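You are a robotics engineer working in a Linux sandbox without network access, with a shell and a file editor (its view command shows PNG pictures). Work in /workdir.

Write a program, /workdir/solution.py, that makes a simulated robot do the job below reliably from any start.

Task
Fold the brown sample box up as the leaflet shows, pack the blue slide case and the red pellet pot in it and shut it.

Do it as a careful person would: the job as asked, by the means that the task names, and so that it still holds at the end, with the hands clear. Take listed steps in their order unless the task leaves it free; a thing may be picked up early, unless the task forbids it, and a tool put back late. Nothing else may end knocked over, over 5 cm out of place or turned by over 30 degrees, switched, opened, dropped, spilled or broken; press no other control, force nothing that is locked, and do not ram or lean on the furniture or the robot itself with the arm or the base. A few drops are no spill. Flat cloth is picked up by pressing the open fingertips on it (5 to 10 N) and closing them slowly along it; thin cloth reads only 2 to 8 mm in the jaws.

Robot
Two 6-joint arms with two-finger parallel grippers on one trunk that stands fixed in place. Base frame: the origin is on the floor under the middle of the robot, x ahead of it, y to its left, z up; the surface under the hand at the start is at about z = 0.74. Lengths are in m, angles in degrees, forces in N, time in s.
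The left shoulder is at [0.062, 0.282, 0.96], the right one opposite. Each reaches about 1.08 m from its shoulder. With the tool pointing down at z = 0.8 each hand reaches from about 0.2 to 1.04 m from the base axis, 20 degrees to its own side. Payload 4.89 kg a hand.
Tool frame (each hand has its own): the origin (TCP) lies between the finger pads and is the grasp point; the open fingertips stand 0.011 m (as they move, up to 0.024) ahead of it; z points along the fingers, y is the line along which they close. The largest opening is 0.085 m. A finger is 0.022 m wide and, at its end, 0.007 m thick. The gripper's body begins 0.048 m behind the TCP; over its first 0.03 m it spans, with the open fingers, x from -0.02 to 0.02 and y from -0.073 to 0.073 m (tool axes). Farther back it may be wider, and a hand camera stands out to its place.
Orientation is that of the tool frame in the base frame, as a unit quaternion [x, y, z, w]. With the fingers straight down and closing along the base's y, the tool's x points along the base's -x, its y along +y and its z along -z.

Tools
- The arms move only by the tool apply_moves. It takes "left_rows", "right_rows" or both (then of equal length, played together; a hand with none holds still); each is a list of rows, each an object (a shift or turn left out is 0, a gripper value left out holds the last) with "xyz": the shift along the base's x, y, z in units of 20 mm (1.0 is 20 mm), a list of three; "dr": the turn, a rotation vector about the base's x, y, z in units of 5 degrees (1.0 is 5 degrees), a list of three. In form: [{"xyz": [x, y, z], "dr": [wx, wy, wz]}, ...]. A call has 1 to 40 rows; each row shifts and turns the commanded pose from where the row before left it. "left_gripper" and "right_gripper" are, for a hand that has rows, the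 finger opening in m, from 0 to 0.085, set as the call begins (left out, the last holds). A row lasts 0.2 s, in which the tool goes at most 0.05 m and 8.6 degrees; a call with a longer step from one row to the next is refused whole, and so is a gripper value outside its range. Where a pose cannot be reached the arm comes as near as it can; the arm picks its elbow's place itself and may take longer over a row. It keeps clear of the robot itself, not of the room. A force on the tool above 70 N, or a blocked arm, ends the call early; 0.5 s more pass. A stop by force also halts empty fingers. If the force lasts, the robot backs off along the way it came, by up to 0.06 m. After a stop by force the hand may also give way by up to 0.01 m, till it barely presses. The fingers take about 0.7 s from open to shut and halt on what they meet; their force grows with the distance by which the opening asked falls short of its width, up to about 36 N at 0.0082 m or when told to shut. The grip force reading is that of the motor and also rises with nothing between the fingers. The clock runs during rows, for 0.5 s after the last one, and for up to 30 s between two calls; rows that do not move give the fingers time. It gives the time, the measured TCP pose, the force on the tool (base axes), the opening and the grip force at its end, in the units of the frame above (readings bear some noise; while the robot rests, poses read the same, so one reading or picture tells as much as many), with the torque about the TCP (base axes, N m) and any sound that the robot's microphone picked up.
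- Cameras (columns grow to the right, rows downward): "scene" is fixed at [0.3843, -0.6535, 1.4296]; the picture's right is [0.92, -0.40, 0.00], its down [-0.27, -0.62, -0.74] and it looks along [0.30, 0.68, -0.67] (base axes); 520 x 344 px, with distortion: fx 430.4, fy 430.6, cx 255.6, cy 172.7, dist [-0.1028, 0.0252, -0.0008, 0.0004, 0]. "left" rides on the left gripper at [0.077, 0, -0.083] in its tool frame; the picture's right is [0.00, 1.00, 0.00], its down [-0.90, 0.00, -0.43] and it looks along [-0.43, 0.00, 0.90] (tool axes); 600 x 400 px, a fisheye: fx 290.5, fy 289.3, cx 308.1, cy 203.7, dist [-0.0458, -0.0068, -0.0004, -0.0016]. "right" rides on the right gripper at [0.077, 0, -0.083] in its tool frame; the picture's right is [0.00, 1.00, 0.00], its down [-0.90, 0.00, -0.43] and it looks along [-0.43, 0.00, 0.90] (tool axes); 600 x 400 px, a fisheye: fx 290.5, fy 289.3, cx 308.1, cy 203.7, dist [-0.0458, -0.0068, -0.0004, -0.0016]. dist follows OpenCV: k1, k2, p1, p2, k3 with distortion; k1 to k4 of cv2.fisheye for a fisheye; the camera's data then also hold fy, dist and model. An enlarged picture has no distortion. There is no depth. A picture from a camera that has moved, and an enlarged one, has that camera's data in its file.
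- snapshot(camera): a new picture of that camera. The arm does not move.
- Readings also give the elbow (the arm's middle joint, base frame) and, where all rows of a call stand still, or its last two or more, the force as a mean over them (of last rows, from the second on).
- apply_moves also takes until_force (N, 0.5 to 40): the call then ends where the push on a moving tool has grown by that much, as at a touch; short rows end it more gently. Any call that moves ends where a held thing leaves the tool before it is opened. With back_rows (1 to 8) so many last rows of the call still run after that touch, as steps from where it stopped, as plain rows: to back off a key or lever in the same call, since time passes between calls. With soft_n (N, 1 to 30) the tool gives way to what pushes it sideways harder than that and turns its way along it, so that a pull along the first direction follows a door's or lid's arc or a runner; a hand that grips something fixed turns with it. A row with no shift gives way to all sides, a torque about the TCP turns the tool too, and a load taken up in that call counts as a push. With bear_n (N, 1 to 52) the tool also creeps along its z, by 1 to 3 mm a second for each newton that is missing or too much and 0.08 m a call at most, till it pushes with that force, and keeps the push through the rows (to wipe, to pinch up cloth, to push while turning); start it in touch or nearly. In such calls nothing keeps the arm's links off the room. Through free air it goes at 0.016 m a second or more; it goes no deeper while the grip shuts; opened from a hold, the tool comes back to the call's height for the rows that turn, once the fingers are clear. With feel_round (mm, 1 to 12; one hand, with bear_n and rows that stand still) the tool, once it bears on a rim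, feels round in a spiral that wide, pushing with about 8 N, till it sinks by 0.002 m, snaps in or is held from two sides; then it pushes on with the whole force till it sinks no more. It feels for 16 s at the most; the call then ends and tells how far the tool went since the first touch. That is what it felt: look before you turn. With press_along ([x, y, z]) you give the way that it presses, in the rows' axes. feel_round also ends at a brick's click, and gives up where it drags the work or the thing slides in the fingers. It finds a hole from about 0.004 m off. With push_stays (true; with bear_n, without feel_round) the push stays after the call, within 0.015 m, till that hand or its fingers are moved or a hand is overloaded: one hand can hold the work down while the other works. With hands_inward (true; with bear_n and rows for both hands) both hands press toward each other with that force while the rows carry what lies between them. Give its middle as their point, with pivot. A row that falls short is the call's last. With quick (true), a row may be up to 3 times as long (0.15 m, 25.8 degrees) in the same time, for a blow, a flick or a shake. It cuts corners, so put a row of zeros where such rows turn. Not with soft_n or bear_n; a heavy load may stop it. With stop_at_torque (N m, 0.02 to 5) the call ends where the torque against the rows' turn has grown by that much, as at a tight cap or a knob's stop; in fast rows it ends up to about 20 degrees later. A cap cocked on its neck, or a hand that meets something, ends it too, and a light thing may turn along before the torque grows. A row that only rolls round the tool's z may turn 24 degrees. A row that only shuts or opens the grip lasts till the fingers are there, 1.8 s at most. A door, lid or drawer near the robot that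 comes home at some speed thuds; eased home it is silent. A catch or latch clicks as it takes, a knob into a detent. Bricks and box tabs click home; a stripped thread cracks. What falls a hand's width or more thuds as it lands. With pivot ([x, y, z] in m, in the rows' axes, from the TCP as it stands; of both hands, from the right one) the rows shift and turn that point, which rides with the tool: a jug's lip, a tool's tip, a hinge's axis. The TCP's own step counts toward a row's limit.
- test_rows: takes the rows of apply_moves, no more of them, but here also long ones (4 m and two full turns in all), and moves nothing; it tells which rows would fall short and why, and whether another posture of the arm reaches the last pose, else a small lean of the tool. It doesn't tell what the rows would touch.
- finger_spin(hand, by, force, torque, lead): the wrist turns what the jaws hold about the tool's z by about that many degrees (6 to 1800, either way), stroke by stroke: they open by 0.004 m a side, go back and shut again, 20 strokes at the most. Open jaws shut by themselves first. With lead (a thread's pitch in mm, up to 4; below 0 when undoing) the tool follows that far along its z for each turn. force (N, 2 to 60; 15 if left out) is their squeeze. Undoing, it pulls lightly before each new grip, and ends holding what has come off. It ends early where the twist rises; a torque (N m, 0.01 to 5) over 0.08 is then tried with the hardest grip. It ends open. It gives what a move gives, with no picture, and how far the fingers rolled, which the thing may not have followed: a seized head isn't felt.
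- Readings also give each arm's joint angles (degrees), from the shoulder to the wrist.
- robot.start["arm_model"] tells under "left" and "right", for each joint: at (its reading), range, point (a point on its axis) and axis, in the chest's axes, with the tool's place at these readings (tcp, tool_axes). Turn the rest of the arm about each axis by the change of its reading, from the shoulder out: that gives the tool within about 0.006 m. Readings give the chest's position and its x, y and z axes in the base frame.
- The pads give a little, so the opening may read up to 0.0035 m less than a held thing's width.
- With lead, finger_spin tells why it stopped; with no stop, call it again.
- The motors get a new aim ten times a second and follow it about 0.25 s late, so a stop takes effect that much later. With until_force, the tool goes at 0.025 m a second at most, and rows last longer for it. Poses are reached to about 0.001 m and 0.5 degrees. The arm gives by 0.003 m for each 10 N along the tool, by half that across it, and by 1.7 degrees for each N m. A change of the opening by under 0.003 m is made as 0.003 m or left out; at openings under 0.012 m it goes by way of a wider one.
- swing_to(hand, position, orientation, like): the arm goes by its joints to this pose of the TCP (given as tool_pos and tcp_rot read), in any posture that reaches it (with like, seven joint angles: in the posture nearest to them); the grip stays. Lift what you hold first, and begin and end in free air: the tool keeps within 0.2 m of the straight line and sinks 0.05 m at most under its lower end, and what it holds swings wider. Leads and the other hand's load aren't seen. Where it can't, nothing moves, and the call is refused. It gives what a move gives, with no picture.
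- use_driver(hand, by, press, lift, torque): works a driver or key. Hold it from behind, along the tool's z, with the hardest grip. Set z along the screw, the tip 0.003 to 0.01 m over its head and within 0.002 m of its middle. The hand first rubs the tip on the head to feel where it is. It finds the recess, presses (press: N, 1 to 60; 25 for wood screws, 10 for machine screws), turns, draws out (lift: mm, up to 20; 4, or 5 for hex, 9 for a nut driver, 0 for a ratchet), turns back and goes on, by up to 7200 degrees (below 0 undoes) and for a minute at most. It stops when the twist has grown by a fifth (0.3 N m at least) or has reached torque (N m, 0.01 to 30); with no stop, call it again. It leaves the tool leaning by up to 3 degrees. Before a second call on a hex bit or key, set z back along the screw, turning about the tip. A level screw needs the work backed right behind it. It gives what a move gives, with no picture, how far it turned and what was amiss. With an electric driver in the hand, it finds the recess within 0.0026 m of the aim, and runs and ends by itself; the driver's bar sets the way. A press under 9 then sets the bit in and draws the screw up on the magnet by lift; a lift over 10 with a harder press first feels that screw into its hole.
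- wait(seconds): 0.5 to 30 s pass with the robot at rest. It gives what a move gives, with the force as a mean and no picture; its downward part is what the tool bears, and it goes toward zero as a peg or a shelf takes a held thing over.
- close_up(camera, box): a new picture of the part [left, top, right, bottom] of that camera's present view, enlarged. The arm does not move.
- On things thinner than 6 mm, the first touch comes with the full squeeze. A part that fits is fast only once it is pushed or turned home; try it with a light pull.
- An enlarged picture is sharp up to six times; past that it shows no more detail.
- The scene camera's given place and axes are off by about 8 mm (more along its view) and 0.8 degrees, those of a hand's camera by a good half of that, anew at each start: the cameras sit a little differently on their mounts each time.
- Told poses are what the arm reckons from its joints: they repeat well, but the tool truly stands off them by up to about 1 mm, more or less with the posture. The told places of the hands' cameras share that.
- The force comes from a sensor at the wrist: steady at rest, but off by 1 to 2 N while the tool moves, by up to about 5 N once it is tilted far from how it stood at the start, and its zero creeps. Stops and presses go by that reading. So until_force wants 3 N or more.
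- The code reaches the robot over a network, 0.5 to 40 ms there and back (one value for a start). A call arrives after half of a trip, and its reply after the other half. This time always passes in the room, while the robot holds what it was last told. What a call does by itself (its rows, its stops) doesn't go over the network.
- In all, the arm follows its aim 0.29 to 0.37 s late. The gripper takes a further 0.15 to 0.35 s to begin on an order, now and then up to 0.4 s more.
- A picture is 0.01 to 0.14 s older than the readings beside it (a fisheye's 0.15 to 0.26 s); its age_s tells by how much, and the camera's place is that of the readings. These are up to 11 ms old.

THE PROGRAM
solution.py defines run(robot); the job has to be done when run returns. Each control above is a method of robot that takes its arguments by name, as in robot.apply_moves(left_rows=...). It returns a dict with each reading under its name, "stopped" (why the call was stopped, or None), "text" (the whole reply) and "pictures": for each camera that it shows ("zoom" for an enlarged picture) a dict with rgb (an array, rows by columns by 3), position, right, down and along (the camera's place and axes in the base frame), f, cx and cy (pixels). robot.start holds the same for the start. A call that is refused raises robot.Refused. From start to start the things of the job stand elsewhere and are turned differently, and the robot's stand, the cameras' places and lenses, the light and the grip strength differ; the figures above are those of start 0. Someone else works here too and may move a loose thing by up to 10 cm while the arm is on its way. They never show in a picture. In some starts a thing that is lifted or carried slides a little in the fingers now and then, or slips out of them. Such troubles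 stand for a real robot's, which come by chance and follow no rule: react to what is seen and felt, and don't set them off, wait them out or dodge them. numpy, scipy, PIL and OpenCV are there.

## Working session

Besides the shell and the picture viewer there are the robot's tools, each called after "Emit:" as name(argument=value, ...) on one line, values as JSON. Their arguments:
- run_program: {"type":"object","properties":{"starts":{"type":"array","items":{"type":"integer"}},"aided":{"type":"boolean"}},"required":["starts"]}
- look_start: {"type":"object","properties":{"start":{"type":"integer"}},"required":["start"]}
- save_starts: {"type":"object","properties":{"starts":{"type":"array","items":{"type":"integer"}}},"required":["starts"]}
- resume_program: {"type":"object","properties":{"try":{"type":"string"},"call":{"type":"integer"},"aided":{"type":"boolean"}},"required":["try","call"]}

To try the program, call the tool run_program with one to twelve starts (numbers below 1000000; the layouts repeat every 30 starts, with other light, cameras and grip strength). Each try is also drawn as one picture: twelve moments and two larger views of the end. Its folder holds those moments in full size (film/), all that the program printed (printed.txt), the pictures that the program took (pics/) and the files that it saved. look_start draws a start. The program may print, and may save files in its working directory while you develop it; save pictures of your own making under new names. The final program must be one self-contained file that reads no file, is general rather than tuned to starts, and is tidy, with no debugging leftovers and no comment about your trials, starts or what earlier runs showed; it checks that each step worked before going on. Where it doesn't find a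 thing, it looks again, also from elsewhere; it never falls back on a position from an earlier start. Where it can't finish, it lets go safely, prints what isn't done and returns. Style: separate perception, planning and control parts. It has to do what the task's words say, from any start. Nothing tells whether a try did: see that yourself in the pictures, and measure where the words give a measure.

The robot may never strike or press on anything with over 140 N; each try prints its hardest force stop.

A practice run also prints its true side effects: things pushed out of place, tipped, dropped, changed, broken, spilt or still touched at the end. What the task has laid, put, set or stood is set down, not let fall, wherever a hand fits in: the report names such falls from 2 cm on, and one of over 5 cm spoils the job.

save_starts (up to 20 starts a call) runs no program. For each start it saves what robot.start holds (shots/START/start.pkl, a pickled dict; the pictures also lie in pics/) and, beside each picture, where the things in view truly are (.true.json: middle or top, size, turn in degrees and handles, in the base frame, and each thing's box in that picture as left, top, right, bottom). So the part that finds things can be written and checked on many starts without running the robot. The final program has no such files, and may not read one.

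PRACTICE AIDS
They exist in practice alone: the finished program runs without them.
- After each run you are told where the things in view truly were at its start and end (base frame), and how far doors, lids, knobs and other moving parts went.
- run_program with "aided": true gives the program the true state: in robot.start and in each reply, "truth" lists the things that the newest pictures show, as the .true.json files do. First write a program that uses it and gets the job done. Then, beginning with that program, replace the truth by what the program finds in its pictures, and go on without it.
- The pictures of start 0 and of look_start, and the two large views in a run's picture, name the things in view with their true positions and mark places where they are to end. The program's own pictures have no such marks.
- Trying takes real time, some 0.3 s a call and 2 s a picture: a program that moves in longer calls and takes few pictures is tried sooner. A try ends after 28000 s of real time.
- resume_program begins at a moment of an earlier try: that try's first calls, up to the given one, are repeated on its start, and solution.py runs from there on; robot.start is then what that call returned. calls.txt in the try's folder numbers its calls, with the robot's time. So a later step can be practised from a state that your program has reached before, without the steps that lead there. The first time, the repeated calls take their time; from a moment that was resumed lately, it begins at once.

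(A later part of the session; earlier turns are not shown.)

```bash
cd /workdir; cat src/c_planning.py
```

```text
# ======================================================================================
# Planning: tool poses
# ======================================================================================

OPEN = 85.0                                        # widest opening of the fingers
TRAVEL_HEIGHT = 150.0                              # of the fingertips, between two places of work


def reach(width):
    """How far the fingertips stand ahead of the TCP at this opening."""
    return 23.7 - 57.15 * (1 - np.sqrt(1 - (width / 114.3 - 0.106) ** 2))


def fingertips(point, along, camera, width=0):
    """The tool pose with the fingertips' middle at the point and the camera on the given side."""
    x = unit(camera - along * (camera @ along))
    return Pose(point - along * reach(width), np.column_stack([x, np.cross(along, x), along]))


def leaning(toward, angle):
    """Direction of fingers whose hand leans over toward a side."""
    return -(Z * cos(angle) + toward * sin(angle))


def rising(angle):
    """The box's y axis, raised about its x axis."""
    return vec(0, cos(angle), sin(angle))


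def camera_side(heading):
    """Heading 0 has the camera toward the robot; the wrist turns almost half round either way."""
    return rotation(Z * heading) @ -X


def heading_and_lean(R):
    axis = np.cross(-Z, R[:, 2])
    lean = unit(axis + 1e-12) * np.degrees(np.arctan2(np.linalg.norm(axis), -R[2, 2]))
    x, y, _ = rotation(-lean) @ R[:, 0]
    return np.degrees(np.arctan2(-y, -x)), lean


def flight(start, goal, height):
    """Up, across and down (table frame), without turning the wrist through the end of its range."""
    (heading0, lean0), (heading1, lean1) = heading_and_lean(start.R), heading_and_lean(goal.R)
    high0, high1 = (vec(*pose.p[:2], max(pose.p[2], height + reach(0))) for pose in (start, goal))
    across = []
    for t in np.linspace(0, 1, 5):
        upright = fingertips(Z, -Z, camera_side(heading0 + t * (heading1 - heading0))).R
        across.append(Pose(high0 + t * (high1 - high0), rotation(lean0 + t * (lean1 - lean0)) @ upright))
    return across + [goal]


def views_of(middle, heading=90, height=210, apart=110):
    """Both hands over a place, each on its own side, with their cameras turned outward."""
    return {hand: fingertips(vec(middle[0], middle[1] - s * apart, height), -Z, camera_side(s * heading), OPEN)
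            for hand, s in SIDE.items()}


SURVEY_VIEWS = views_of((430, 0), heading=0, height=350, apart=220)
PARKED = views_of((450, 50), heading=0, height=280, apart=350)


@dataclass(frozen=True)
class Hinge:
    """A crease of a panel that lies flat, worked by the inner face of the outer finger."""
    point: np.ndarray
    outward: np.ndarray
    length: float
    camera: np.ndarray

    def direction(self, angle):
        return self.outward * cos(angle) + Z * sin(angle)

    def at(self, radius, angle, offset=0):
        return self.point + radius * self.direction(angle) + offset * self.direction(angle + 90)

    def pad(self, point, slant, width):
        """The outer fingertip at the point; slant 90 is upright, less leans outward."""
        return fingertips(point + self.direction(slant + 90) * width / 2, -self.direction(slant), self.camera, width)

    def push(self, angle, width):
        """The outer finger behind the panel, bending it to the angle."""
        slant = np.interp(angle, (60, 77, 130, 180), (65, 82, 82, 102))
        edge = self.at(self.length, angle, -CARD / 2)
        return self.pad(edge - 10 * self.direction(max(angle, slant)), slant, width)


@dataclass(frozen=True)
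class Fold:
    """How a flat panel is creased. Card springs back, so it is bent well past its resting angle."""
    hand: str
    hinge: Hinge
    held_at: np.ndarray
    held_from: np.ndarray
    hold_force: float
    edge_force: float
    overbend: float
    rests_at: float


def plan_folds():
    folds = {"flap": Fold("left", Hinge(vec(-15, 230.6, CARD / 2), Y, 33, -X), vec(15, 128, CARD), X, 45, 19, 158, 75)}
    for hand, s in SIDE.items():
        folds[hand + " side"] = Fold(hand, Hinge(vec(s * 91.5, 0, CARD / 2), s * X, 41.5, -Y),
                                     vec(-s * 50, 0, CARD), -s * X, 30, 12, 140, 68)
        folds[hand + " wing"] = Fold(hand, Hinge(vec(s * 87, 180, CARD / 2), s * X, 33, -Y),
                                     vec(-s * 45, 170, CARD), -s * X, 35, 14, 176, 83)
    return folds


FOLDS = plan_folds()
EAR_OVERBEND, EAR_REST, BACK_WALL_REST = 140, 81, 35
TRAY_ANGLES = {"left side": 89, "right side": 89, "left front ear": 90, "right front ear": 90,
               "front wall": 89, "wall top": 86, "inner wall": 93}
FRONT_CREASES = ("front wall", "wall top", "inner wall", "left side", "right side")


def holding_down(fold, above):
    """Shut fingers over the held place, leaning away from the working hand."""
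    return fingertips(fold.held_at + Z * (above + 4.6), leaning(fold.held_from, 25), fold.held_from)


def ear_push(hand, end, side_angle, angle):
    """Upright shut fingers behind the front (end -1) or back (end 1) ear of the hand's side wall."""
    side = FOLDS[hand + " side"].hinge
    slope = side_angle + np.interp(angle, (60, 120, 180), (8, 0, -5))
    along, inward = end * Y, side.direction(slope + 90)
    x, y, _ = (side.at(20, slope) + along * (63.2 + 33 * cos(angle) + 9.5 * sin(angle))
               + inward * (33 * sin(angle) - 9.5 * cos(angle)))
    return fingertips(vec(x, y, 12), -Z, side.outward)


FRONT = Hinge(vec(20, -66.5, CARD / 2), -Y, 87, X)
FRONT_RAISING = [FRONT.pad(FRONT.at(radius, angle), 65, 50) for radius, angle in
                 ((79, 8), (77, 18), (74, 30), (71, 45), (68, 60), (68, 75), (70, 90))]
FRONT_ROLLING = [FRONT.pad(vec(35, -60, 44) + 32 * rising(angle), slant, 50) for angle, slant in
                 ((90, 70), (70, 78), (50, 86), (32, 94), (16, 100))]


def straddle(outer, inner):
    """The left hand's pose and opening with its fingertips (y, z) on both sides of the front wall."""
    a, b = vec(-45, *outer), vec(-45, *inner)
    width = np.linalg.norm(b - a)
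    return fingertips((a + b) / 2, np.cross((b - a) / width, X), -X, width), width


FRONT_TUCKING = [straddle(*tips) for tips in (
    ((-72, 27), (-31, 50)), ((-70, 24), (-30, 43)), ((-69, 22), (-31, 33)), ((-68, 21), (-34, 24)),
    ((-68, 18), (-42, 18)), ((-68, 16), (-50, 16)), ((-68, 16), (-58, 16)))]


def side_grip(hand, y, z, lean=0):
    """A grip on the hand's side wall, leaning toward the front."""
    return fingertips(vec(SIDE[hand] * 91.5, y, z), leaning(-Y, lean), -Y)


def lid_push(wall, slope, radius):
    """Shut fingers on the lid's outer face, with the back wall and the lid at these slopes."""
    lean = np.interp(slope, (47, 68, 90, 112, 122, 142, 148), (45, 42, 38, 30, 25, 25, 20))
    normal = rising(slope - 90)
    point = BACK_CREASE + WALL * rising(wall) + radius * rising(slope) + normal * CARD / 2
    return touching(point, normal, lean)


def touching(point, normal, lean):
    """Shut fingers, leaning toward the lid's side, that just touch a face."""
    up, across = rising(90 - lean), rising(-lean)
    proud = max(half * abs(normal @ across) - back * (normal @ up) for half, back in ((6.5, 0), (13, 6.7)))
    return fingertips(point + normal * proud, -up, -X)


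def flap_push(y, z):
    """Shut fingers that come from the front, with their upper edge at (y, z)."""
    return fingertips(vec(0, y - 3.25, z - 5.6), leaning(-Y, 60), -X)


def item_grip(x, y, heading, height):
    """Upright fingers that close across an item whose long side has this heading."""
    return fingertips(vec(x, y, height), -Z, camera_side(wrap(2 * heading) / 2), 40)


# ======================================================================================
# Planning: where the box is worked on and how it gets there
# ======================================================================================

@dataclass(frozen=True)
class Stage:
    """What a stage of the work asks of the box's place."""
    best: tuple                                    # x, y, yaw at which both arms work best
    half_outline: tuple                            # of the area that the box and the hands need
    wrists: tuple                                  # the left and right wrists' most awkward places

    @property
    def outline(self):
        mirrored = [(-x, y) for x, y in reversed(self.half_outline)]
        return along_outline([*self.half_outline, *mirrored], 20)[0]


TRAY_STAGE = Stage((495, 150, -72), ((110, -160), (170, -40), (170, 40), (122, 215), (72, 266)),
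                   ((-60, -170), (170, 110)))
LID_STAGE = Stage((485, 150, -72), ((100, -70), (100, 90), (165, 150), (165, 210), (70, 315)),
                  ((-91, -130), (237, 180)))
PACKING_STAGE = Stage((520, 100, 0), ((110, -90), (110, 265)), ((0, 440), (35, 0)))
ARM_FEET = vec((60, 420), (60, -420))
WRIST_RANGE = (290, 815)                           # from an arm's foot, seen from above
FLOOR_CORNERS = np.array([(x, y, 0) for x, y in PANELS["floor"][3]])
BLANK_OUTLINE = along_outline(cv2.convexHull(np.vstack(PRISMS)[:, :2].astype(np.float32))[:, 0], 20)[0]
DRAG_POINTS = np.array([(s * x, y, CARD) for s in (-1, 1) for x, y in ((103, 190), (112, -88), (112, 88))]
                       + [(0, 245, CARD), (0, -130, CARD)])


def placed(poses, points):
    """The points of the box frame for each of many poses (x, y, yaw)."""
    x, y, yaw = (poses[..., k, None] for k in range(3))
    return np.stack([x + points[:, 0] * cos(yaw) - points[:, 1] * sin(yaw),
                     y + points[:, 0] * sin(yaw) + points[:, 1] * cos(yaw)], axis=-1)


def awkwardness(room, poses, outline, margin):
    """By how much the outline comes too near to other things, or the floor to the table's edge."""
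    overhang = room.edge + 15 - placed(poses, FLOOR_CORNERS)[..., 0].min(axis=-1)
    return np.maximum(0, margin - room.clearance(placed(poses, outline))) + np.maximum(0, overhang)


def drawback(room, stage, poses):
    """How ill the poses suit a stage."""
    radii = np.linalg.norm(placed(poses, vec(*stage.wrists)) - ARM_FEET, axis=-1)
    strain = np.abs(radii - np.clip(radii, *WRIST_RANGE)).sum(axis=-1)
    offsets = poses - stage.best
    return (np.hypot(offsets[..., 0] / 60, offsets[..., 1] / 70) ** 2 + (wrap(offsets[..., 2]) / 15) ** 2
            + (strain + awkwardness(room, poses, stage.outline, 25)) / 3)


def choose_spot(room, stage):
    spots = vec(*stage.best) + list(product(range(-120, 121, 10), range(-100, 161, 10), range(-24, 25, 6)))
    return spots[drawback(room, stage, spots).argmin()]


def is_good_enough(room, stage, box, spot):
    pose = vec(box.x, box.y, box.yaw)
    near = np.hypot(*(pose - spot)[:2]) < 8 and abs(wrap(box.yaw - spot[2])) < 3
    return near or drawback(room, stage, pose) < drawback(room, stage, spot) + 0.5


def choose_route(room, box, spot, outline):
    """Poses (x, y, yaw) from the box to the spot, swerving as far as the surroundings require."""
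    start = vec(box.x, box.y, spot[2] + wrap(box.yaw - spot[2]))
    t = np.linspace(0, 1, 21)[:, None]
    pivot = (outline.min(axis=0) + outline.max(axis=0))[None] / 2
    ends = placed(np.array([start, spot]), pivot)[:, 0]
    yaws = start[2] + (spot[2] - start[2]) * t
    places = ends[0] + (ends[1] - ends[0]) * t - placed(np.c_[0 * t, 0 * t, yaws], pivot)[:, 0]
    swerves = np.array(list(product(range(-120, 121, 20), range(-120, 121, 20), (0,))))
    routes = np.c_[places, yaws] + swerves[:, None] * np.sin(np.pi * t)
    cost = awkwardness(room, routes, outline, 20).mean(axis=1) + np.linalg.norm(swerves, axis=1) / 40
    return routes[cost.argmin()]


def choose_stroke(room, route):
    """The next stretch of a route for the flat blank, and the point on which each hand presses."""
    stroke = route[np.abs(route[:, 2] - route[0, 2]) <= 50]
    tracks = placed(stroke, DRAG_POINTS)
    astray = np.maximum(0, room.edge + 20 - tracks[..., 0]) + np.maximum(0, tracks[..., 0] - 700)
    penalty = 5 * astray.max(axis=0)

    def merit(pair):
        apart = tracks[:, pair[0]] - tracks[:, pair[1]]
        return min(apart[:, 1].min(), 220) + np.linalg.norm(apart[0]) - penalty[list(pair)].sum()
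    best = max(product(range(len(DRAG_POINTS)), repeat=2), key=merit)
    return stroke, dict(zip(HANDS, DRAG_POINTS[list(best)]))
```

```bash
cd /workdir; cat src/d_control.py
```

```text
# ======================================================================================
# Control: the two hands
# ======================================================================================

class Hands:
    """Moves both hands along poses given in a working frame."""

    def __init__(self, robot):
        self.robot, self.reading = robot, dict(robot.start)
        self.frame = Pose()
        self.commanded = {hand: self.measured(hand) for hand in HANDS}
        self.sounds = ""

    def measured(self, hand):
        position = (np.array(self.reading[hand + "_tool_pos"]) - TABLE) * 1000
        return Pose(position, Rotation.from_quat(self.reading[hand + "_tcp_rot"]).as_matrix())

    def aim(self, hand):
        return self.frame.inverse() @ self.commanded[hand]

    def force(self, hand):
        return np.array(self.reading[hand + "_wrist_force"]) @ self.frame.R

    def width(self, hand):
        return self.reading[hand + "_gripper_width"] * 1000

    def wait(self, seconds):
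        self.reading.update(self.robot.wait(seconds=seconds))

    def split_into_rows(self, waypoints, step):
        rows, last = [], self.commanded
        for goal in waypoints:
            legs = {h: (goal[h].p - last[h].p, rotvec_of(goal[h].R @ last[h].R.T)) for h in HANDS}
            length = max(max(np.linalg.norm(shift) / step, np.linalg.norm(turn) / 8) for shift, turn in legs.values())
            rows += [{h: Pose(last[h].p + t * shift, rotation(t * turn) @ last[h].R) for h, (shift, turn) in legs.items()}
                     for t in np.linspace(0, 1, 2 + int(length))[1:]]
            last = goal
        return rows

    def play(self, rows, widths, options):
        """One call of the robot. Returns why it was stopped, or None."""
        arguments = {hand + "_gripper": float(np.clip(width, 0, OPEN)) / 1000 for hand, width in widths.items()}
        for hand in HANDS:
            poses = [self.commanded[hand]] + [row[hand] for row in rows]
            arguments[hand + "_rows"] = [{"xyz": ((b.p - a.p) / 20).tolist(), "dr": (rotvec_of(b.R @ a.R.T) / 5).tolist()}
                                         for a, b in zip(poses, poses[1:])]
        reply = self.robot.apply_moves(**arguments, **options)
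        self.reading.update(reply)
        self.sounds += str(reply.get("heard") or "")
        self.commanded = {h: self.measured(h) if reply["stopped"] else rows[-1][h] for h in HANDS}
        return reply["stopped"]

    def move(self, paths, step=40, widths=None, **options):
        """Follows the paths together, by at most step a row. Returns whether a touch ended the move."""
        paths = {hand: [self.frame @ pose for pose in path] for hand, path in paths.items()}
        waypoints = [{**self.commanded, **{hand: path[min(i, len(path) - 1)] for hand, path in paths.items()}}
                     for i in range(max(map(len, paths.values())))]
        rows = self.split_into_rows(waypoints, step)
        while rows:
            batch, rows = rows[:40], rows[40:]
            stopped = self.play(batch, widths or {}, options)
            if stopped and "left the tool" in stopped:         # also said when a bent finger straightens
                row = re.search(r"row (\d+)", stopped)
                rows = self.split_into_rows((batch[int(row[1]) if row else 0:] + rows) or batch[-1:], step)
            elif stopped and "until_force" in options:
                return True
            elif stopped:
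                raise Failure(stopped)
        return False

    def one(self, hand, path, step=40, width=None, **options):
        return self.move({hand: path}, step, None if width is None else {hand: width}, **options)

    def grip(self, hand, width, rows=5):
        self.one(hand, [self.aim(hand)] * rows, width=width)

    def glide(self, paths, widths=None):
        """A move through free air, after which the hands are known to be where they were sent."""
        self.move({hand: path + path[-1:] for hand, path in paths.items()}, widths=widths)
        for hand in paths:
            miss = np.linalg.norm(self.measured(hand).p - self.commanded[hand].p)
            self.commanded[hand] = self.measured(hand)
            if miss > 15:
                raise Failure(f"the {hand} hand fell {miss:.0f} mm short")

    def travel(self, goals, widths=None, height=TRAVEL_HEIGHT):
        to_frame = self.frame.inverse()
        self.glide({hand: [to_frame @ pose for pose in flight(self.commanded[hand], self.frame @ goal, height)]
                    for hand, goal in goals.items()}, widths)

    def withdraw(self, hands, distance=90):
        """Draws the hands back along their fingers."""
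        self.glide({hand: [self.aim(hand) @ Pose(-Z * distance)] for hand in hands})

    def let_go(self):
        """Opens what is gripped a little and draws the low hands out of the work."""
        self.commanded = {hand: self.measured(hand) for hand in HANDS}
        for hand in HANDS:
            if 1.5 < self.width(hand) < OPEN - 15:
                self.grip(hand, self.width(hand) + 15)
        low = [hand for hand in HANDS if self.commanded[hand].p[2] < TRAVEL_HEIGHT]
        if low:
            self.withdraw(low)


# ======================================================================================
# Control: skills. Each works in the box frame and leaves the hands in free air.
# ======================================================================================

STIFF_ALONG, STIFF_ACROSS = 3.0, 4.5               # of an arm, N per mm, along and across the tool


def drag_blank(hands, stroke, points):
    """Slides the flat blank along the stroke under two fingertips."""
    frames = [Pose.on_table(*pose) for pose in stroke]
    middle_yaw = stroke[:, 2].mean()

    def pressing(hand, frame, above):
        camera = frame.R @ camera_side(-middle_yaw)
        return fingertips(frame.apply(points[hand] + Z * above), -Z, camera)

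    hands.frame = Pose()
    hands.travel({hand: pressing(hand, frames[0], 6) for hand in HANDS}, dict.fromkeys(HANDS, 0))
    hands.move({hand: [pressing(hand, frames[0], -4)] for hand in HANDS}, step=4)
    hands.move({hand: [pressing(hand, frame, -4) for frame in frames] for hand in HANDS}, step=12)
    hands.withdraw(HANDS, 40)


def hold_down(hands, fold):
    """Presses the blank onto the table with the other hand, which hovers over the place."""
    holder = OTHER[fold.hand]
    unloaded = hands.force(holder)
    hands.one(holder, [holding_down(fold, -fold.hold_force / STIFF_ALONG)], step=4)
    load = hands.force(holder) - unloaded
    if load[2] < fold.hold_force / 3:
        raise Failure("the holding hand met nothing")
    hands.one(holder, [hands.aim(holder) + vec(*load[:2], 0) / STIFF_ACROSS])


def edge_pad(hinge, radius, angle, offset):
    """Wide open, the fingers stand against their stop and do not give way to a push from inside."""
    return hinge.pad(hinge.at(radius, angle, offset), 86, OPEN)


def lift_edge(hands, hand, hinge, force):
    """Lifts a flat panel's edge off the table by the friction of the outer pad."""
    unloaded = hands.force(hand)
    for depth in np.arange(-2.0, -7, -1):
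        hands.one(hand, [edge_pad(hinge, hinge.length + 8, 0, depth)], step=5)
        if (hands.force(hand) - unloaded)[2] > 1.5:
            break
    squeeze, push = 0, 0
    for _ in range(6):
        squeeze += (force - push) / STIFF_ACROSS
        hands.one(hand, [edge_pad(hinge, hinge.length - min(squeeze, 10), 0, depth)], step=4)
        push = (hands.force(hand) - unloaded) @ hinge.outward
        if push > force - 1.5:
            break
    else:
        if push < force / 2:
            raise Failure("the panel's edge gave no hold")
    radius = hinge.length - min(squeeze, 10)
    hands.one(hand, [edge_pad(hinge, radius, angle, (depth - CARD / 2) / 2) for angle in range(5, 46, 5)], step=4)
    lifted = (hands.force(hand) - unloaded) @ hinge.outward > 2
    hands.one(hand, [edge_pad(hinge, hinge.length + 16, 30, -2)], step=10)
    if not lifted:
        raise Failure("the panel's edge slipped off the pad")


def crease_panel(hands, fold, angle_now, effort):
    """Folds a side, a wing or the flap. The effort scales the forces and the overbending."""
    hand, hinge, width = fold.hand, fold.hinge, 50
    fold = replace(fold, hold_force=fold.hold_force * effort)
    hands.travel({hand: edge_pad(hinge, hinge.length + 8, 0, 4), OTHER[hand]: holding_down(fold, 8)},
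                 {hand: OPEN, OTHER[hand]: 0})
    hold_down(hands, fold)
    if angle_now < 15:
        lift_edge(hands, hand, hinge, fold.edge_force * effort)
    hands.one(hand, [hinge.pad(hinge.at(hinge.length + 12, 0, 2), 65, width)] * 3, step=10, width=width)
    under = hinge.pad(hinge.at(hinge.length, 0, 1), 65, width)
    hands.one(hand, [under] + [hinge.push(angle, width) for angle in np.linspace(25, fold.overbend, 14)], step=8)
    hands.one(hand, [hinge.push(angle, width) for angle in fold.overbend * np.linspace(0.92, 0.38, 7)], step=12)
    clear = hands.aim(hand) + hinge.outward * 5
    hands.glide({hand: [clear, clear + Z * 50]})
    hands.withdraw([OTHER[hand]], 60)


def crease_ears(hands, hand, ends, side_angle):
    """Swings ears of one raised side wall inward."""
    fold = FOLDS[hand + " side"]
    for end in ends:
        beside = ear_push(hand, end, side_angle, 0) + fold.hinge.outward * 22
        if end == ends[0]:
            hands.travel({hand: beside, OTHER[hand]: holding_down(fold, 8)}, dict.fromkeys(HANDS, 0))
            hold_down(hands, fold)
        else:
            hands.travel({hand: beside}, height=70)
        hands.one(hand, [ear_push(hand, end, side_angle, a) for a in np.linspace(0, EAR_OVERBEND, 14)], step=8)
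        hands.one(hand, [ear_push(hand, end, side_angle, a) for a in EAR_OVERBEND * np.linspace(0.88, 0.4, 5)], step=15)
        hands.withdraw([hand], 60)
    hands.withdraw([OTHER[hand]], 60)


def take_side(hands, hand, grip, outward=0.0):
    """Grips a side wall from above. If the wall leans outward, the fingers draw it upright."""
    astride = grip + X * SIDE[hand] * outward
    hands.glide({hand: [astride @ Pose(-Z * 70), astride]}, {hand: 45})
    hands.one(hand, [grip] * 3, width=18)
    hands.grip(hand, 0)
    if not 1.5 < hands.width(hand) < 6:
        raise Failure("the side wall is not in the fingers")


def release(hands, hand):
    hands.grip(hand, 38)
    hands.withdraw([hand])


def fold_front(hands):
    """Raises the front wall, rolls its inner half over the ears and pinches it until the tabs click."""
    grip = side_grip("left", 10, 8)
    hands.travel({"left": grip + Z * 70, "right": FRONT.pad(FRONT.at(FRONT.length + 15, 0, 30), 65, 50)},
                 {"left": 45, "right": 50})
    take_side(hands, "left", grip, 5.5)
    hands.one("left", [Pose.turn(X, -6.5, BACK_CREASE) @ grip])
    unloaded = hands.force("right")
    hands.one("right", [FRONT.pad(FRONT.at(FRONT.length + gap, 0, 3.5), 65, 50) for gap in (15, -7)], step=10)
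    hands.one("left", [grip + Z * -5], step=6)
    hands.one("right", FRONT_RAISING[:3], step=8)
    if np.linalg.norm(hands.force("right") - unloaded) < 2:
        raise Failure("the front wall is not on the finger")
    hands.one("right", FRONT_RAISING[3:], step=8)
    hands.one("right", FRONT_ROLLING, step=8)
    hands.one("left", [grip])
    release(hands, "left")

    astride, width = FRONT_TUCKING[0]
    hands.glide({"left": [astride + Z * 50, astride + Z * 8]}, {"left": width})
    hands.one("left", [astride], step=5)
    hands.glide({"right": [hands.aim("right") + shift for shift in (Z * 10, vec(50, 0, 30))]})
    take_side(hands, "right", side_grip("right", 0, 12), 5.5)
    hands.sounds = ""
    for pose, width in FRONT_TUCKING[1:-1]:
        hands.one("left", [pose] * 2, step=5, width=width)
    for _ in range(4):
        hands.one("left", [FRONT_TUCKING[-1][0]] * 5, step=5, width=0)
        if hands.width("left") < 10.5:
            break
        hands.grip("left", 19, rows=3)
    else:
        raise Failure("the inner wall does not come upright")
    hands.grip("left", 14)
    release(hands, "right")
    press_wall_top(hands, 35, 32)
    release(hands, "left")


def press_wall_top(hands, x, force):
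    """Pushes the tabs down into their slots."""
    def over(gap):
        return fingertips(vec(x, -62, 50 + gap), leaning(X, 25), X)
    hands.travel({"right": over(6)}, {"right": 0}, height=80)
    hands.one("right", [over(-force / STIFF_ALONG)] * 2, step=3)
    hands.withdraw(["right"], 70)


CARRYING_GRIP = side_grip("left", 15, 18, 30)


def tipped(angle):
    """The carrying grip with the tray tipped back about the back crease."""
    return Pose.turn(X, -angle, BACK_CREASE) @ CARRYING_GRIP


def take_tray(hands, tip):
    """Grips the tray, which is tipped back by this angle, and brings it level."""
    hands.travel({"left": tipped(tip) @ Pose(-Z * 70), "right": hands.frame.inverse() @ PARKED["right"]}, {"left": 45})
    take_side(hands, "left", tipped(tip))
    hands.one("left", [tipped(angle) for angle in np.linspace(tip, 0, 5)], step=15)


def move_tray(hands, route, tip):
    take_tray(hands, tip)
    hands.frame = Pose()
    hands.one("left", [Pose.on_table(*pose) @ (CARRYING_GRIP + Z * 3) for pose in route], step=20)
    hands.frame = Pose.on_table(*route[-1])
    hands.one("left", [CARRYING_GRIP], step=4)
    release(hands, "left")


def crease_back_wall(hands, tip):
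    """Tips the tray up square to its back wall, which the table holds, and leaves it half raised."""
    take_tray(hands, tip)
    hands.one("left", [tipped(angle) + Z * -1 for angle in np.linspace(0, 91, 14)])
    hands.one("left", [tipped(angle) for angle in np.linspace(84, BACK_WALL_REST, 8)])
    release(hands, "left")


def pick_item(hands, item, x, y, heading):
    """The right hand grips an item that lies at the given place of the table frame."""
    hands.frame = Pose()
    hands.travel({"right": item_grip(x, y, heading, 40), "left": PARKED["left"]}, {"right": item.width + 24}, height=60)
    if hands.one("right", [item_grip(x, y, heading, 7.5)], step=5, until_force=6):
        raise Failure(f"the fingers met something on the way to the {item.name}")
    hands.grip("right", item.width - 5, rows=6)
    if hands.width("right") < item.width - 4:
        raise Failure(f"the {item.name} is not in the fingers")


def put_item(hands, item, goal):
    """Carries the held item over the walls and sets it down at the goal (x, y, heading)."""
    hands.travel({"right": item_grip(*goal, 20)}, height=70)
    if hands.width("right") < item.width - 4:
        raise Failure(f"the {item.name} slipped out of the fingers")
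    hands.one("right", [item_grip(*goal, 4)], step=2, until_force=3)
    hands.grip("right", item.width + 14)
    hands.withdraw(["right"])


def shut_lid(hands, wall, lid):
    """The left hand swings the lid over; the right steadies the box and tucks the flap in."""
    backstop = touching(vec(0, -66, 44.5), Z, -45)
    low = max(wall - 5, 20)
    hands.travel({"left": lid_push(low, low + lid, 150), "right": backstop + Z * 5}, dict.fromkeys(HANDS, 0), 190)
    hands.one("right", [backstop + Z * -5], step=4)
    walls = np.linspace(low, 90, 5)
    slopes = walls + np.maximum(lid, np.interp(walls, (30, 45, 60, 75, 90), (0, 2, 8, 15, 24)))
    hands.one("left", [lid_push(w, s, r) for w, s, r in zip(walls, slopes, (108, 108, 108, 105, 100))], step=20)
    hands.one("left", [lid_push(90, slope, 95) for slope in np.linspace(slopes[-1] + 5, 153, 5)], step=15)
    hands.one("right", [backstop + Z * 2, flap_push(-85, 63)], step=10)
    hands.one("left", [lid_push(90, slope, 95) for slope in (157, 161)], step=10)
    hands.one("right", [flap_push(-70, 62), flap_push(-53, 61)], step=5)
    hands.one("left", [lid_push(90, slope, 95) for slope in (165, 169)], step=5)
    hands.one("right", [flap_push(-70, 62), flap_push(-110, 80)], step=15)
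    hands.one("left", [lid_push(90, slope, 95) for slope in (173, 177, 180, 182)], step=4, until_force=20)
    hands.withdraw(HANDS, 60)
```

```bash
cd /workdir; cat src/e_job.py; cat dev/harness.py; cat dev/build.py
```

```text
# ======================================================================================
# The job
# ======================================================================================

class Job:
    """Takes the leaflet's steps in order, and looks after each whether it has worked."""

    def __init__(self, robot):
        self.robot, self.hands = robot, Hands(robot)
        self.cameras = {hand: Camera() for hand in HANDS}
        self.box = self.room = None
        self.pictures = []

    def steps(self):
        return [("find the blank", self.find_blank),
                ("slide the blank to where both hands reach it", self.position_blank),
                ("fold the sides up", lambda: self.fold_panels("left side", "right side")),
                ("fold the ears in", self.fold_ears),
                ("fold the front wall up and over", self.fold_front),
                ("fold the back wall up", self.fold_back_wall),
                ("fold the lid's wings and flap", lambda: self.fold_panels("left wing", "right wing", "flap")),
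                ("turn the box for packing", lambda: self.position_tray(PACKING_STAGE)),
                *((f"pack the {item.name}", lambda item=item: self.pack(item)) for item in ITEMS),
                ("shut the lid", self.shut)]

    def run(self, first=0):
        steps = self.steps()
        for number, (_, step) in list(enumerate(steps))[first:]:
            try:
                step()
            except (Failure, self.robot.Refused) as trouble:
                print(f"Gave up: {trouble}. Not done:", "; ".join(name for name, _ in steps[number:]))
                self.make_safe()
                return
        print("The box is folded, packed and shut.")

    def make_safe(self):
        try:
            self.hands.let_go()
        except (Failure, self.robot.Refused) as trouble:
            print(f"The hands could not be drawn back: {trouble}")

    def insist(self, is_done, attempt, check, trouble, tries=4):
        """Repeats an attempt, each followed by a check with the cameras, until the aim is met."""
        for number in range(tries):
            if is_done():
                return
            try:
                if self.box is not None:
                    self.hands.frame = self.box.frame
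                attempt(number)
            except Failure as failure:
                print(f"Trying again: {failure}")
                self.hands.let_go()
            check()
        if not is_done():
            raise Failure(trouble)

    # Looking

    def snapshot(self, hand):
        picture = Picture(self.cameras[hand], self.robot.snapshot(camera=hand)["pictures"][hand])
        if picture.camera.table_tint is None:
            learn_table_tint(picture)
        return picture

    def pictures_from(self, views):
        self.hands.frame = Pose()
        self.hands.travel({**PARKED, **views}, dict.fromkeys(views, OPEN), height=190)
        return [self.snapshot(hand) for hand in views]

    def look(self, expected=None, creases=(), focus=0):
        """Measures the box's pose and the named creases, from over the place y = focus of the box."""
        expected = self.box.bent(expected or {})
        middle = expected.frame.apply(Y * focus)
        for views in (views_of(middle), views_of(middle - X * 40, 45, 300, 150), SURVEY_VIEWS):
            self.pictures = self.pictures_from(views)
            box = locate_box(self.pictures, expected, creases)
            if box is not None:
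                self.box = box
                return
        raise Failure("the box cannot be made out")

    def angle(self, name):
        return self.box.angles.get(name, 0)

    def find_blank(self):
        for shift in (0, 80, -80):
            survey = self.pictures_from({hand: pose + Y * shift for hand, pose in SURVEY_VIEWS.items()})
            box = find_blank(survey)
            if box is None:
                continue
            middle = box.frame.apply(BLANK_MIDDLE)
            close = self.pictures_from(views_of(middle + X * 20, -40, 170, 130)) + self.pictures_from(views_of(middle))
            self.box = calibrate(survey + close, box)
            if self.box is not None:
                self.room = Room(survey + close, self.box)
                return
        raise Failure("the blank cannot be made out")

    # Moving the box

    def position_blank(self):
        spot = choose_spot(self.room, TRAY_STAGE)

        def attempt(_):
            stroke, points = choose_stroke(self.room, choose_route(self.room, self.box, spot, BLANK_OUTLINE))
            drag_blank(self.hands, stroke, points)
            self.box = Box(*stroke[-1])
        self.insist(lambda: is_good_enough(self.room, TRAY_STAGE, self.box, spot), attempt,
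                    lambda: self.look(focus=BLANK_MIDDLE[1]), "the blank does not follow the hands", tries=9)

    def tip(self):
        return self.angle("back wall") if self.box.lid_down else 0

    def position_tray(self, stage):
        spot = choose_spot(self.room, stage)

        def attempt(_):
            route = choose_route(self.room, self.box, spot, PACKING_STAGE.outline)
            move_tray(self.hands, route, self.tip())
            self.box = Box(*spot, self.box.angles)
        self.insist(lambda: is_good_enough(self.room, stage, self.box, spot) and not self.box.lid_down, attempt,
                    lambda: self.look(focus=60), "the box cannot be moved")

    # Folding

    def fold_panels(self, *names):
        for name in names:
            fold = FOLDS[name]
            self.insist(lambda: self.angle(name) > fold.rests_at - 20,
                        lambda number: crease_panel(self.hands, fold, self.angle(name), 1 + 0.15 * number),
                        lambda: self.look({name: fold.rests_at}, [name], min(fold.hinge.point[1], 150)),
                        f"the {name} does not stay up")

    def fold_ears(self):
        for hand in ("right", "left"):
            ears = {-1: hand + " front ear", 1: hand + " back ear"}

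            def open_ends():
                return [end for end, name in ears.items() if self.angle(name) < EAR_REST - 25]
            self.insist(lambda: not open_ends(),
                        lambda _: crease_ears(self.hands, hand, open_ends(), self.angle(hand + " side")),
                        lambda: self.look(dict.fromkeys(ears.values(), EAR_REST), list(ears.values())),
                        f"the {hand} ears do not stay in")

    def fold_front(self):
        self.insist(lambda: self.angle("front wall") > 78, lambda _: fold_front(self.hands),
                    lambda: self.look(TRAY_ANGLES, FRONT_CREASES), "the front wall does not stay up")
        self.insist(lambda: self.hands.sounds.count("click") >= 2,
                    lambda number: press_wall_top(self.hands, 50 * (-1) ** number, 45 + 5 * number),
                    self.look, "the front wall's tabs do not click home")

    def fold_back_wall(self):
        self.position_tray(LID_STAGE)

        def attempt(_):
            crease_back_wall(self.hands, self.tip())
            self.box = replace(self.box, lid_down=True)
        self.insist(lambda: self.angle("back wall") > 20, attempt,
                    lambda: self.look({"back wall": BACK_WALL_REST}, ["back wall"], 80), "the back wall does not stay up")

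    # Packing and shutting

    def find_item(self, item):
        """Looks for the item from afar, then from straight above it."""
        for views in (SURVEY_VIEWS, views_of((560, -120), 0, 300, 170), views_of((560, -120), 90, 300, 200)):
            for picture in reversed(self.pictures_from(views)):
                found = find_item(picture, item, (self.room.edge, -560), (850, 460))
                if found is not None:
                    found = self.look_at_item(item, found)
                if found is not None:
                    return found
        raise Failure(f"the {item.name} cannot be found")

    def look_at_item(self, item, place):
        picture, = self.pictures_from({"right": fingertips(vec(place[0] + 50, place[1], 130), -Z, -X, OPEN)})
        return find_item(picture, item, place[:2] - 160, place[:2] + 160)

    def is_packed(self, item, found):
        x, y, _ = self.box.frame.inverse().apply(vec(*found[:2], 0))
        return abs(x) < 78 and abs(y) < 48

    def pack(self, item):
        found = self.find_item(item)

        def attempt(_):
            oblong = item.length > item.width
            pick_item(self.hands, item, *found[:2], found[2] if oblong else 0)
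            put_item(self.hands, item, (*self.box.frame.apply(X * item.berth)[:2], self.box.yaw + 90 * oblong))

        def check():
            nonlocal found
            self.look(focus=60)
            found = self.look_at_item(item, self.box.frame.p)
            if found is None:
                found = self.find_item(item)
        self.insist(lambda: self.is_packed(item, found), attempt, check, f"the {item.name} does not get into the box")

    def shut(self):
        self.look(creases=["back wall"], focus=60)
        self.insist(lambda: self.angle("back wall") + self.angle("lid") > 174,
                    lambda _: shut_lid(self.hands, self.angle("back wall"), self.angle("lid")),
                    lambda: self.look({"back wall": 90, "lid": 90, "flap": 90}, ["back wall", "lid"]),
                    "the lid does not stay shut")


def run(robot):
    Job(robot).run()

# ---------------- development harness ----------------
import pickle, base64, time
np.set_printoptions(precision=1, suppress=True, linewidth=200)
SHORT={'left side':'LS','right side':'RS','front wall':'FW','back wall':'BW','lid':'LID','flap':'FLAP','left wing':'LW','right wing':'RW','inner wall':'IW','wall top':'WT','left back ear':'LBE','right back ear':'RBE','left front ear':'LFE','right front ear':'RFE'}
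class Spy:
    def __init__(s, robot):
        s.r=robot; s.start=robot.start; s.Refused=robot.Refused; s.n=BASE_CALL; s.truth={}; s.job=None; s.pics=[]; s.t0=time.time()
    def __getattr__(s, name):
        def call(**k):
            r=getattr(s.r,name)(**k); s.n+=1
            if r.get('pictures'):
                for t in r.get('truth') or []: s.truth[t['name'].replace('brown sample box ','').replace('lid ','')]=t
            if r.get('stopped'): print('  [%d] stopped: %s'%(s.n,r['stopped'][:150]))
            if r.get('heard'): print('  [%d] heard %s'%(s.n,r['heard']))
            if name=='apply_moves':
                extra=[l for l in r['text'].split('\n') if not re.match(r'(left|right)[_ ](mean|tool_pos|tcp_rot|wrist_force|ft_torque|gripper|joint|elbow)|time_s|chest|heard|stopped',l)]
                if extra: print('  [%d] NOTE %s'%(s.n,' | '.join(extra)[:260]))
            return r
        return call
def angles_text(T): return ' '.join(('%s %.1f' if PEEK else '%s %.0f')%(v,T[k]['now']) for k,v in SHORT.items() if k in T and abs(T[k].get('now',0))>1.5)
def true_pose(T):
    piv={'left side':(-91.5,0),'right side':(91.5,0),'front wall':(0,-66.5),'back wall':(0,66.5)}
    b=T.get('brown sample box')
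    if b is None: return None
    if b['tilt']>5:
        if 'back wall' not in T: return None
        return vec(*(np.array(T['back wall']['pivot'][:2])*1e3-rotation(Z*b['yaw'])[:2,:2]@vec(0,66.5)),b['yaw'])
    a=np.array([(0,0)]+[v for k,v in piv.items() if k in T])@[1,1j]; w=np.array([b['centre'][:2]]+[T[k]['pivot'][:2] for k in piv if k in T])@[1e3,1e3j]
    r=((w-w.mean())*np.conj(a-a.mean())).sum()+1e-9; r/=abs(r); c=w.mean()-r*a.mean()
    return vec(c.real,c.imag,np.degrees(np.angle(r)) if len(a)>2 else b['yaw'])
def report(job,tag):
    s=job.robot; b=job.box; tp=true_pose(s.truth); e=''
    if tp is not None and b is not None: e='err %s tilt %s'%(vec(*((vec(b.x,b.y)-tp[:2])@b.frame.R[:2,:2]),wrap(b.yaw-tp[2])),s.truth['brown sample box']['tilt'])
    if b is not None: print('[%d] %s %s%s %s | %s | true %s'%(s.n,tag,vec(b.x,b.y,b.yaw),' down' if b.lid_down else '',e,' '.join('%s %.0f'%(SHORT[k],b.angles[k]) for k in job.last if k in b.angles),angles_text(s.truth)))
Job.last=()
_locate=locate_box
def locate_box(pictures,expected,*a,**k):
    r=_locate(pictures,expected,*a,**k)
    if SAVE or r is None:
        s=SPY[0]; pickle.dump(dict(pics=[({k:v for k,v in p.data.items()},p.camera.mount,p.camera.table_tint) for p in pictures],expected=(expected.x,expected.y,expected.yaw,expected.angles,expected.lid_down),args=a,truth=dict(s.truth)),open('look_%03d.pkl'%s.n,'wb'))
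    if r is None: print('  [%d] box not located; true %s %s'%(SPY[0].n,true_pose(SPY[0].truth),angles_text(SPY[0].truth)))
    return r
_look=Job.look
def look(self,expected=None,creases=(),*a,**k):
    self.robot.truth={}; self.last=creases; r=_look(self,expected,creases,*a,**k); report(self,'look'); return r
Job.look=look
_item=find_item
def find_item(picture,item,*a):
    r=_item(picture,item,*a); t=SPY[0].truth.get(item.name)
    print('  [%d] %s %s'%(SPY[0].n,item.name,r),*([] if t is None else ['true',np.array(t['centre'])*1e3-(0,0,740),t['yaw'],t.get('tilt')])); return r
_move=Hands.move
def move(self,paths,*a,**k):
    r=_move(self,paths,*a,**k)
    if VERBOSE:
        o=[]
        for h in HANDS:
            P=self.frame.inverse()@self.measured(h); e=P.p-self.aim(h).p
            if P.p[2]<160 and (h in paths or PEEK): o.append('%s %s e%s F%s w%.1f'%(h[0],P.p+P.R[:,2]*reach(self.width(h)),e,self.force(h),self.width(h)))
        if o and PEEK:
            s=self.robot; s.truth={}; s.snapshot(camera=PEEK); o.append('\n           '+angles_text(s.truth))
            if 'brown sample box' in s.truth: b=s.truth['brown sample box']; o.append('%s %s t%s'%(self.frame.inverse().apply((np.array(b['centre'])-TABLE)*1e3),b['yaw'],b['tilt']))
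        if o: print('    [%d]'%self.robot.n,*o)
    return r
Hands.move=move
_steps=Job.steps
def steps(self):
    def wrapped(i,name,f):
        def g():
            b=self.box; s=self.robot
            pickle.dump(dict(step=i,call=s.n,box=b and (b.x,b.y,b.yaw,b.angles,b.lid_down),cams={h:(c.mount,c.table_tint) for h,c in self.cameras.items()},room=self.room and {k:(v.astype(np.int16) if isinstance(v,np.ndarray) else v) for k,v in self.room.__dict__.items()}),open('state_%d.pkl'%i,'wb'))
            print('== %d %s (call %d, %.0f s real)'%(i,name,s.n,time.time()-s.t0)); f()
            if i==0: report(self,'found'); print('  edge',self.room.edge,'mounts',*[c.mount for c in self.cameras.values()],'spots',*[choose_spot(self.room,st) for st in (TRAY_STAGE,LID_STAGE,PACKING_STAGE)])
            if i>=LAST: raise StopIteration
        return g
    return [(n,wrapped(i,n,f)) for i,(n,f) in enumerate(_steps(self))]
Job.steps=steps
SPY=[None]
def run(robot):
    import zlib
    s=SPY[0]=Spy(robot)
    if 'left_tool_pos' not in s.start: s.start=s.wait(seconds=0.5)
    job=Job(s); first=0
    if STATE:
        d=pickle.loads(zlib.decompress(base64.b64decode(STATE))); first=d['step']; job.box=Box(*d['box'])
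        for h,(m,t) in d['cams'].items(): job.cameras[h].mount,job.cameras[h].table_tint=m,t
        job.room=Room.__new__(Room); job.room.__dict__.update(d['room'])
    try: job.run(first)
    except StopIteration: pass
    if LAST>20:
        s.wait(seconds=5); s.truth={}; s.snapshot(camera='left'); s.snapshot(camera='right'); print('END',angles_text(s.truth))
def setup(robot):
    import zlib
    s=SPY[0]=Spy(robot)
    if 'left_tool_pos' not in s.start: s.start=s.wait(seconds=0.5)
    job=Job(s); d=pickle.loads(zlib.decompress(base64.b64decode(STATE))); job.box=Box(*d['box'])
    for h,(m,t) in d['cams'].items(): job.cameras[h].mount,job.cameras[h].table_tint=m,t
    job.room=Room.__new__(Room); job.room.__dict__.update(d['room']); job.hands.frame=job.box.frame
    return job,job.hands
"""build.py [final] [v] [save] [last=N] [resume=RUN:STEP]"""
import sys,glob,pickle,zlib,base64
a=dict((x.split('=')+[1])[:2] for x in sys.argv[1:])
src=''.join(open(f).read() for f in sorted(glob.glob('/workdir/src/*.py')))
if 'final' not in a:
    state=''; call=0
    if 'resume' in a:
        r,k=a['resume'].split(':'); d=glob.glob(f'/workdir/runs/{r}*')[0]; raw=open(glob.glob(f'{d}/**/state_{k}.pkl',recursive=True)[0],'rb').read()
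        call=int(a.get('call',pickle.loads(raw)['call'])); state=base64.b64encode(zlib.compress(raw,9)).decode(); print(d.split('/')[-1],'call',call)
    src+='\nPEEK=%r'%a.get('peek')+'\nVERBOSE=%s; SAVE=%s; LAST=%s; BASE_CALL=%d; STATE=%r\n'%('v' in a,'save' in a,a.get('last',99),call,state)+open('/workdir/dev/harness.py').read()
if 'exp' in a: src+=open('/workdir/dev/%s.py'%a['exp']).read()
open('/workdir/solution.py','w').write(src); compile(src,'s','exec'); print(len(src.split('\n')),'lines')
```

```bash
cd /workdir; ls runs/035_start1 runs/036_start1 runs/037_start1; tail -c 1500 runs/036_start1/printed.txt; echo ------; tail -c 1500 runs/037_start1/printed.txt; grep -n "^VERBOSE" solution.py | cut -c1-100
```

```text
runs/035_start1:
calls.txt
film
film.png
look_119.pkl
look_131.pkl
look_143.pkl
look_162.pkl
look_181.pkl
look_200.pkl
pics
printed.txt
solution.py
state_4.pkl
state_5.pkl
state_6.pkl
state_7.pkl

runs/036_start1:
calls.txt
film
film.png
pics
printed.txt
solution.py

runs/037_start1:
calls.txt
film
film.png
pics
printed.txt
solution.py
    [112] l [-44.4 -59.2  18.5] e[0. 0. 0.] F[ 0.8  2.9 -0.6] w9.7 r [90.6 -0.6 12.3] e[0. 0. 0.] F[-0.8 -2.4  0.4] w3.2 
           LS 88.3 RS 89.3 FW 89.6 IW 102.9 WT 77.6 LBE 81.8 RBE 80.3 LFE 89.5 RFE 89.5 [-1.7  4.9  2. ] -73.0 t0
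    [114] l [-44.2 -59.7  18.4] e[ 0.3 -0.5  1.4] F[-1.9  7.2  8.7] w9.7 r [90.7 -1.  12.3] e[ 0.1 -0.4  0. ] F[-0.1 -3.6  0.9] w3.2 
           LS 88.3 RS 89.3 FW 89.6 IW 102.6 WT 77.9 LBE 81.8 RBE 80.3 LFE 89.5 RFE 89.5 [-2.  4.  2.] -73.0 t0
    [116] l [-44.4 -60.1  18.4] e[ 0.1 -0.9  2.9] F[ 1.5  6.1 11.9] w9.7 r [90.7 -1.1 12.3] e[ 0.1 -0.5  0. ] F[-0.7 -3.9  0.1] w3.2 
           LS 88.3 RS 89.3 FW 89.6 IW 102.6 WT 77.9 LBE 81.8 RBE 80.3 LFE 89.5 RFE 89.5 [-2.  4.  2.] -73.0 t0
    [118] l [-44.4 -60.2  18.4] e[ 0.1 -1.   4.9] F[-1.2  6.2 15.6] w9.7 r [90.6 -1.3 12.2] e[-0.  -0.7 -0.1] F[-0.5 -4.4  1.2] w3.2 
           LS 88.3 RS 89.3 FW 89.6 IW 102.5 WT 78.0 LBE 81.8 RBE 80.3 LFE 89.5 RFE 89.5 [-2.  4.  2.] -73.0 t0
    [120] l [-44.2 -59.4  18.4] e[ 0.3 -0.1  4.8] F[ 0.4  0.3 -0.7] w19.2 r [91.1 -0.  12.2] e[ 0.4  0.6 -0.1] F[-0.   0.2  0.3] w2.8 
           LS 88.3 RS 89.3 FW 89.4 IW 100.4 WT 78.4 LBE 81.8 RBE 80.3 LFE 89.5 RFE 89.5 [-1.1  6.9  2. ] -74.0 t0
    [122] l [-43.9 -58.9  18.3] e[0.5 0.4 4.8] F[ 1.2  2.4 -0.6] w9.7 r [90.6 -0.6 12.2] e[-0.1  0.  -0.1] F[-0.7 -2.2  0.5] w3.2 
           LS 88.3 RS 89.3 FW 89.6 IW 101.3 WT 79.2 LBE 81.8 RBE 80.3 LFE 89.5 RFE 89.5 [-1.7  4.9  2. ] -73.0 t0
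------
[122] look [505.7 155.2 -73.4] err [-0.  -0.1  0.4] tilt 0 | FW 89 | true LS 88.3 RS 89.4 FW 89.4 IW 100.8 WT 78.0 LBE 81.8 RBE 80.3
    [124] l [  0.1 -62.6  50.9] e[ 0.2 -0.5 -1.1] F[-0.9 -0.3  0. ] w0.0 
           LS 88.3 RS 89.4 FW 89.4 IW 100.8 WT 78.0 LBE 81.8 RBE 80.3 [0.3 0.3 2. ] -74.0 t0
    [126] l [  0.7 -61.   45.7] e[0.6 0.9 1.7] F[0.  0.5 2.2] w0.0 
           LS 88.3 RS 89.0 FW 89.4 IW 100.4 WT 78.4 LBE 81.8 RBE 80.3 [0.3 0.3 2. ] -74.0 t0
  [127] heard click, click
    [128] l [  0.7 -60.9  45.2] e[0.6 1.  3.2] F[-0.7 -0.3  7.1] w0.0 
           LS 88.5 RS 88.5 FW 89.4 IW 98.0 WT 80.8 LBE 81.8 RBE 80.3 [0.3 0.3 2. ] -74.0 t0
    [130] l [  0.7 -61.1  45. ] e[0.6 0.8 5. ] F[-1.   1.2 12.7] w0.0 
           LS 88.5 RS 88.5 FW 89.4 IW 98.0 WT 80.8 LBE 81.8 RBE 80.3 [0.3 0.3 2. ] -74.0 t0
    [132] l [  0.8 -61.   44.8] e[0.7 0.9 7.8] F[-1.8  0.3 17.6] w0.0 
           LS 88.5 RS 88.5 FW 89.4 IW 96.6 WT 82.3 LBE 81.8 RBE 80.3 [0.3 0.3 2. ] -74.0 t0
    [134] l [  0.7 -60.6  44.1] e[ 0.6  1.3 10.1] F[-3.6 -0.4 25.8] w0.0 
           LS 88.8 RS 88.8 FW 89.8 IW 92.2 WT 86.8 LBE 81.8 RBE 80.3 [0.3 0.3 2. ] -74.0 t0
    [136] l [ -0.1 -61.6  64.1] e[-0.2  0.3  0.1] F[-0.5 -0.4 -1. ] w0.0 
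           LS 88.9 RS 88.9 FW 89.2 IW 92.0 WT 87.0 LBE 81.8 RBE 80.3 [0.3 0.3 2. ] -74.0 t0
1324:VERBOSE=True; SAVE=True; LAST=99; BASE_CALL=200; STATE='eNrNXQe4FcXZnkHwIhqIf7Dx51cSjb2XoAYFFMS
```

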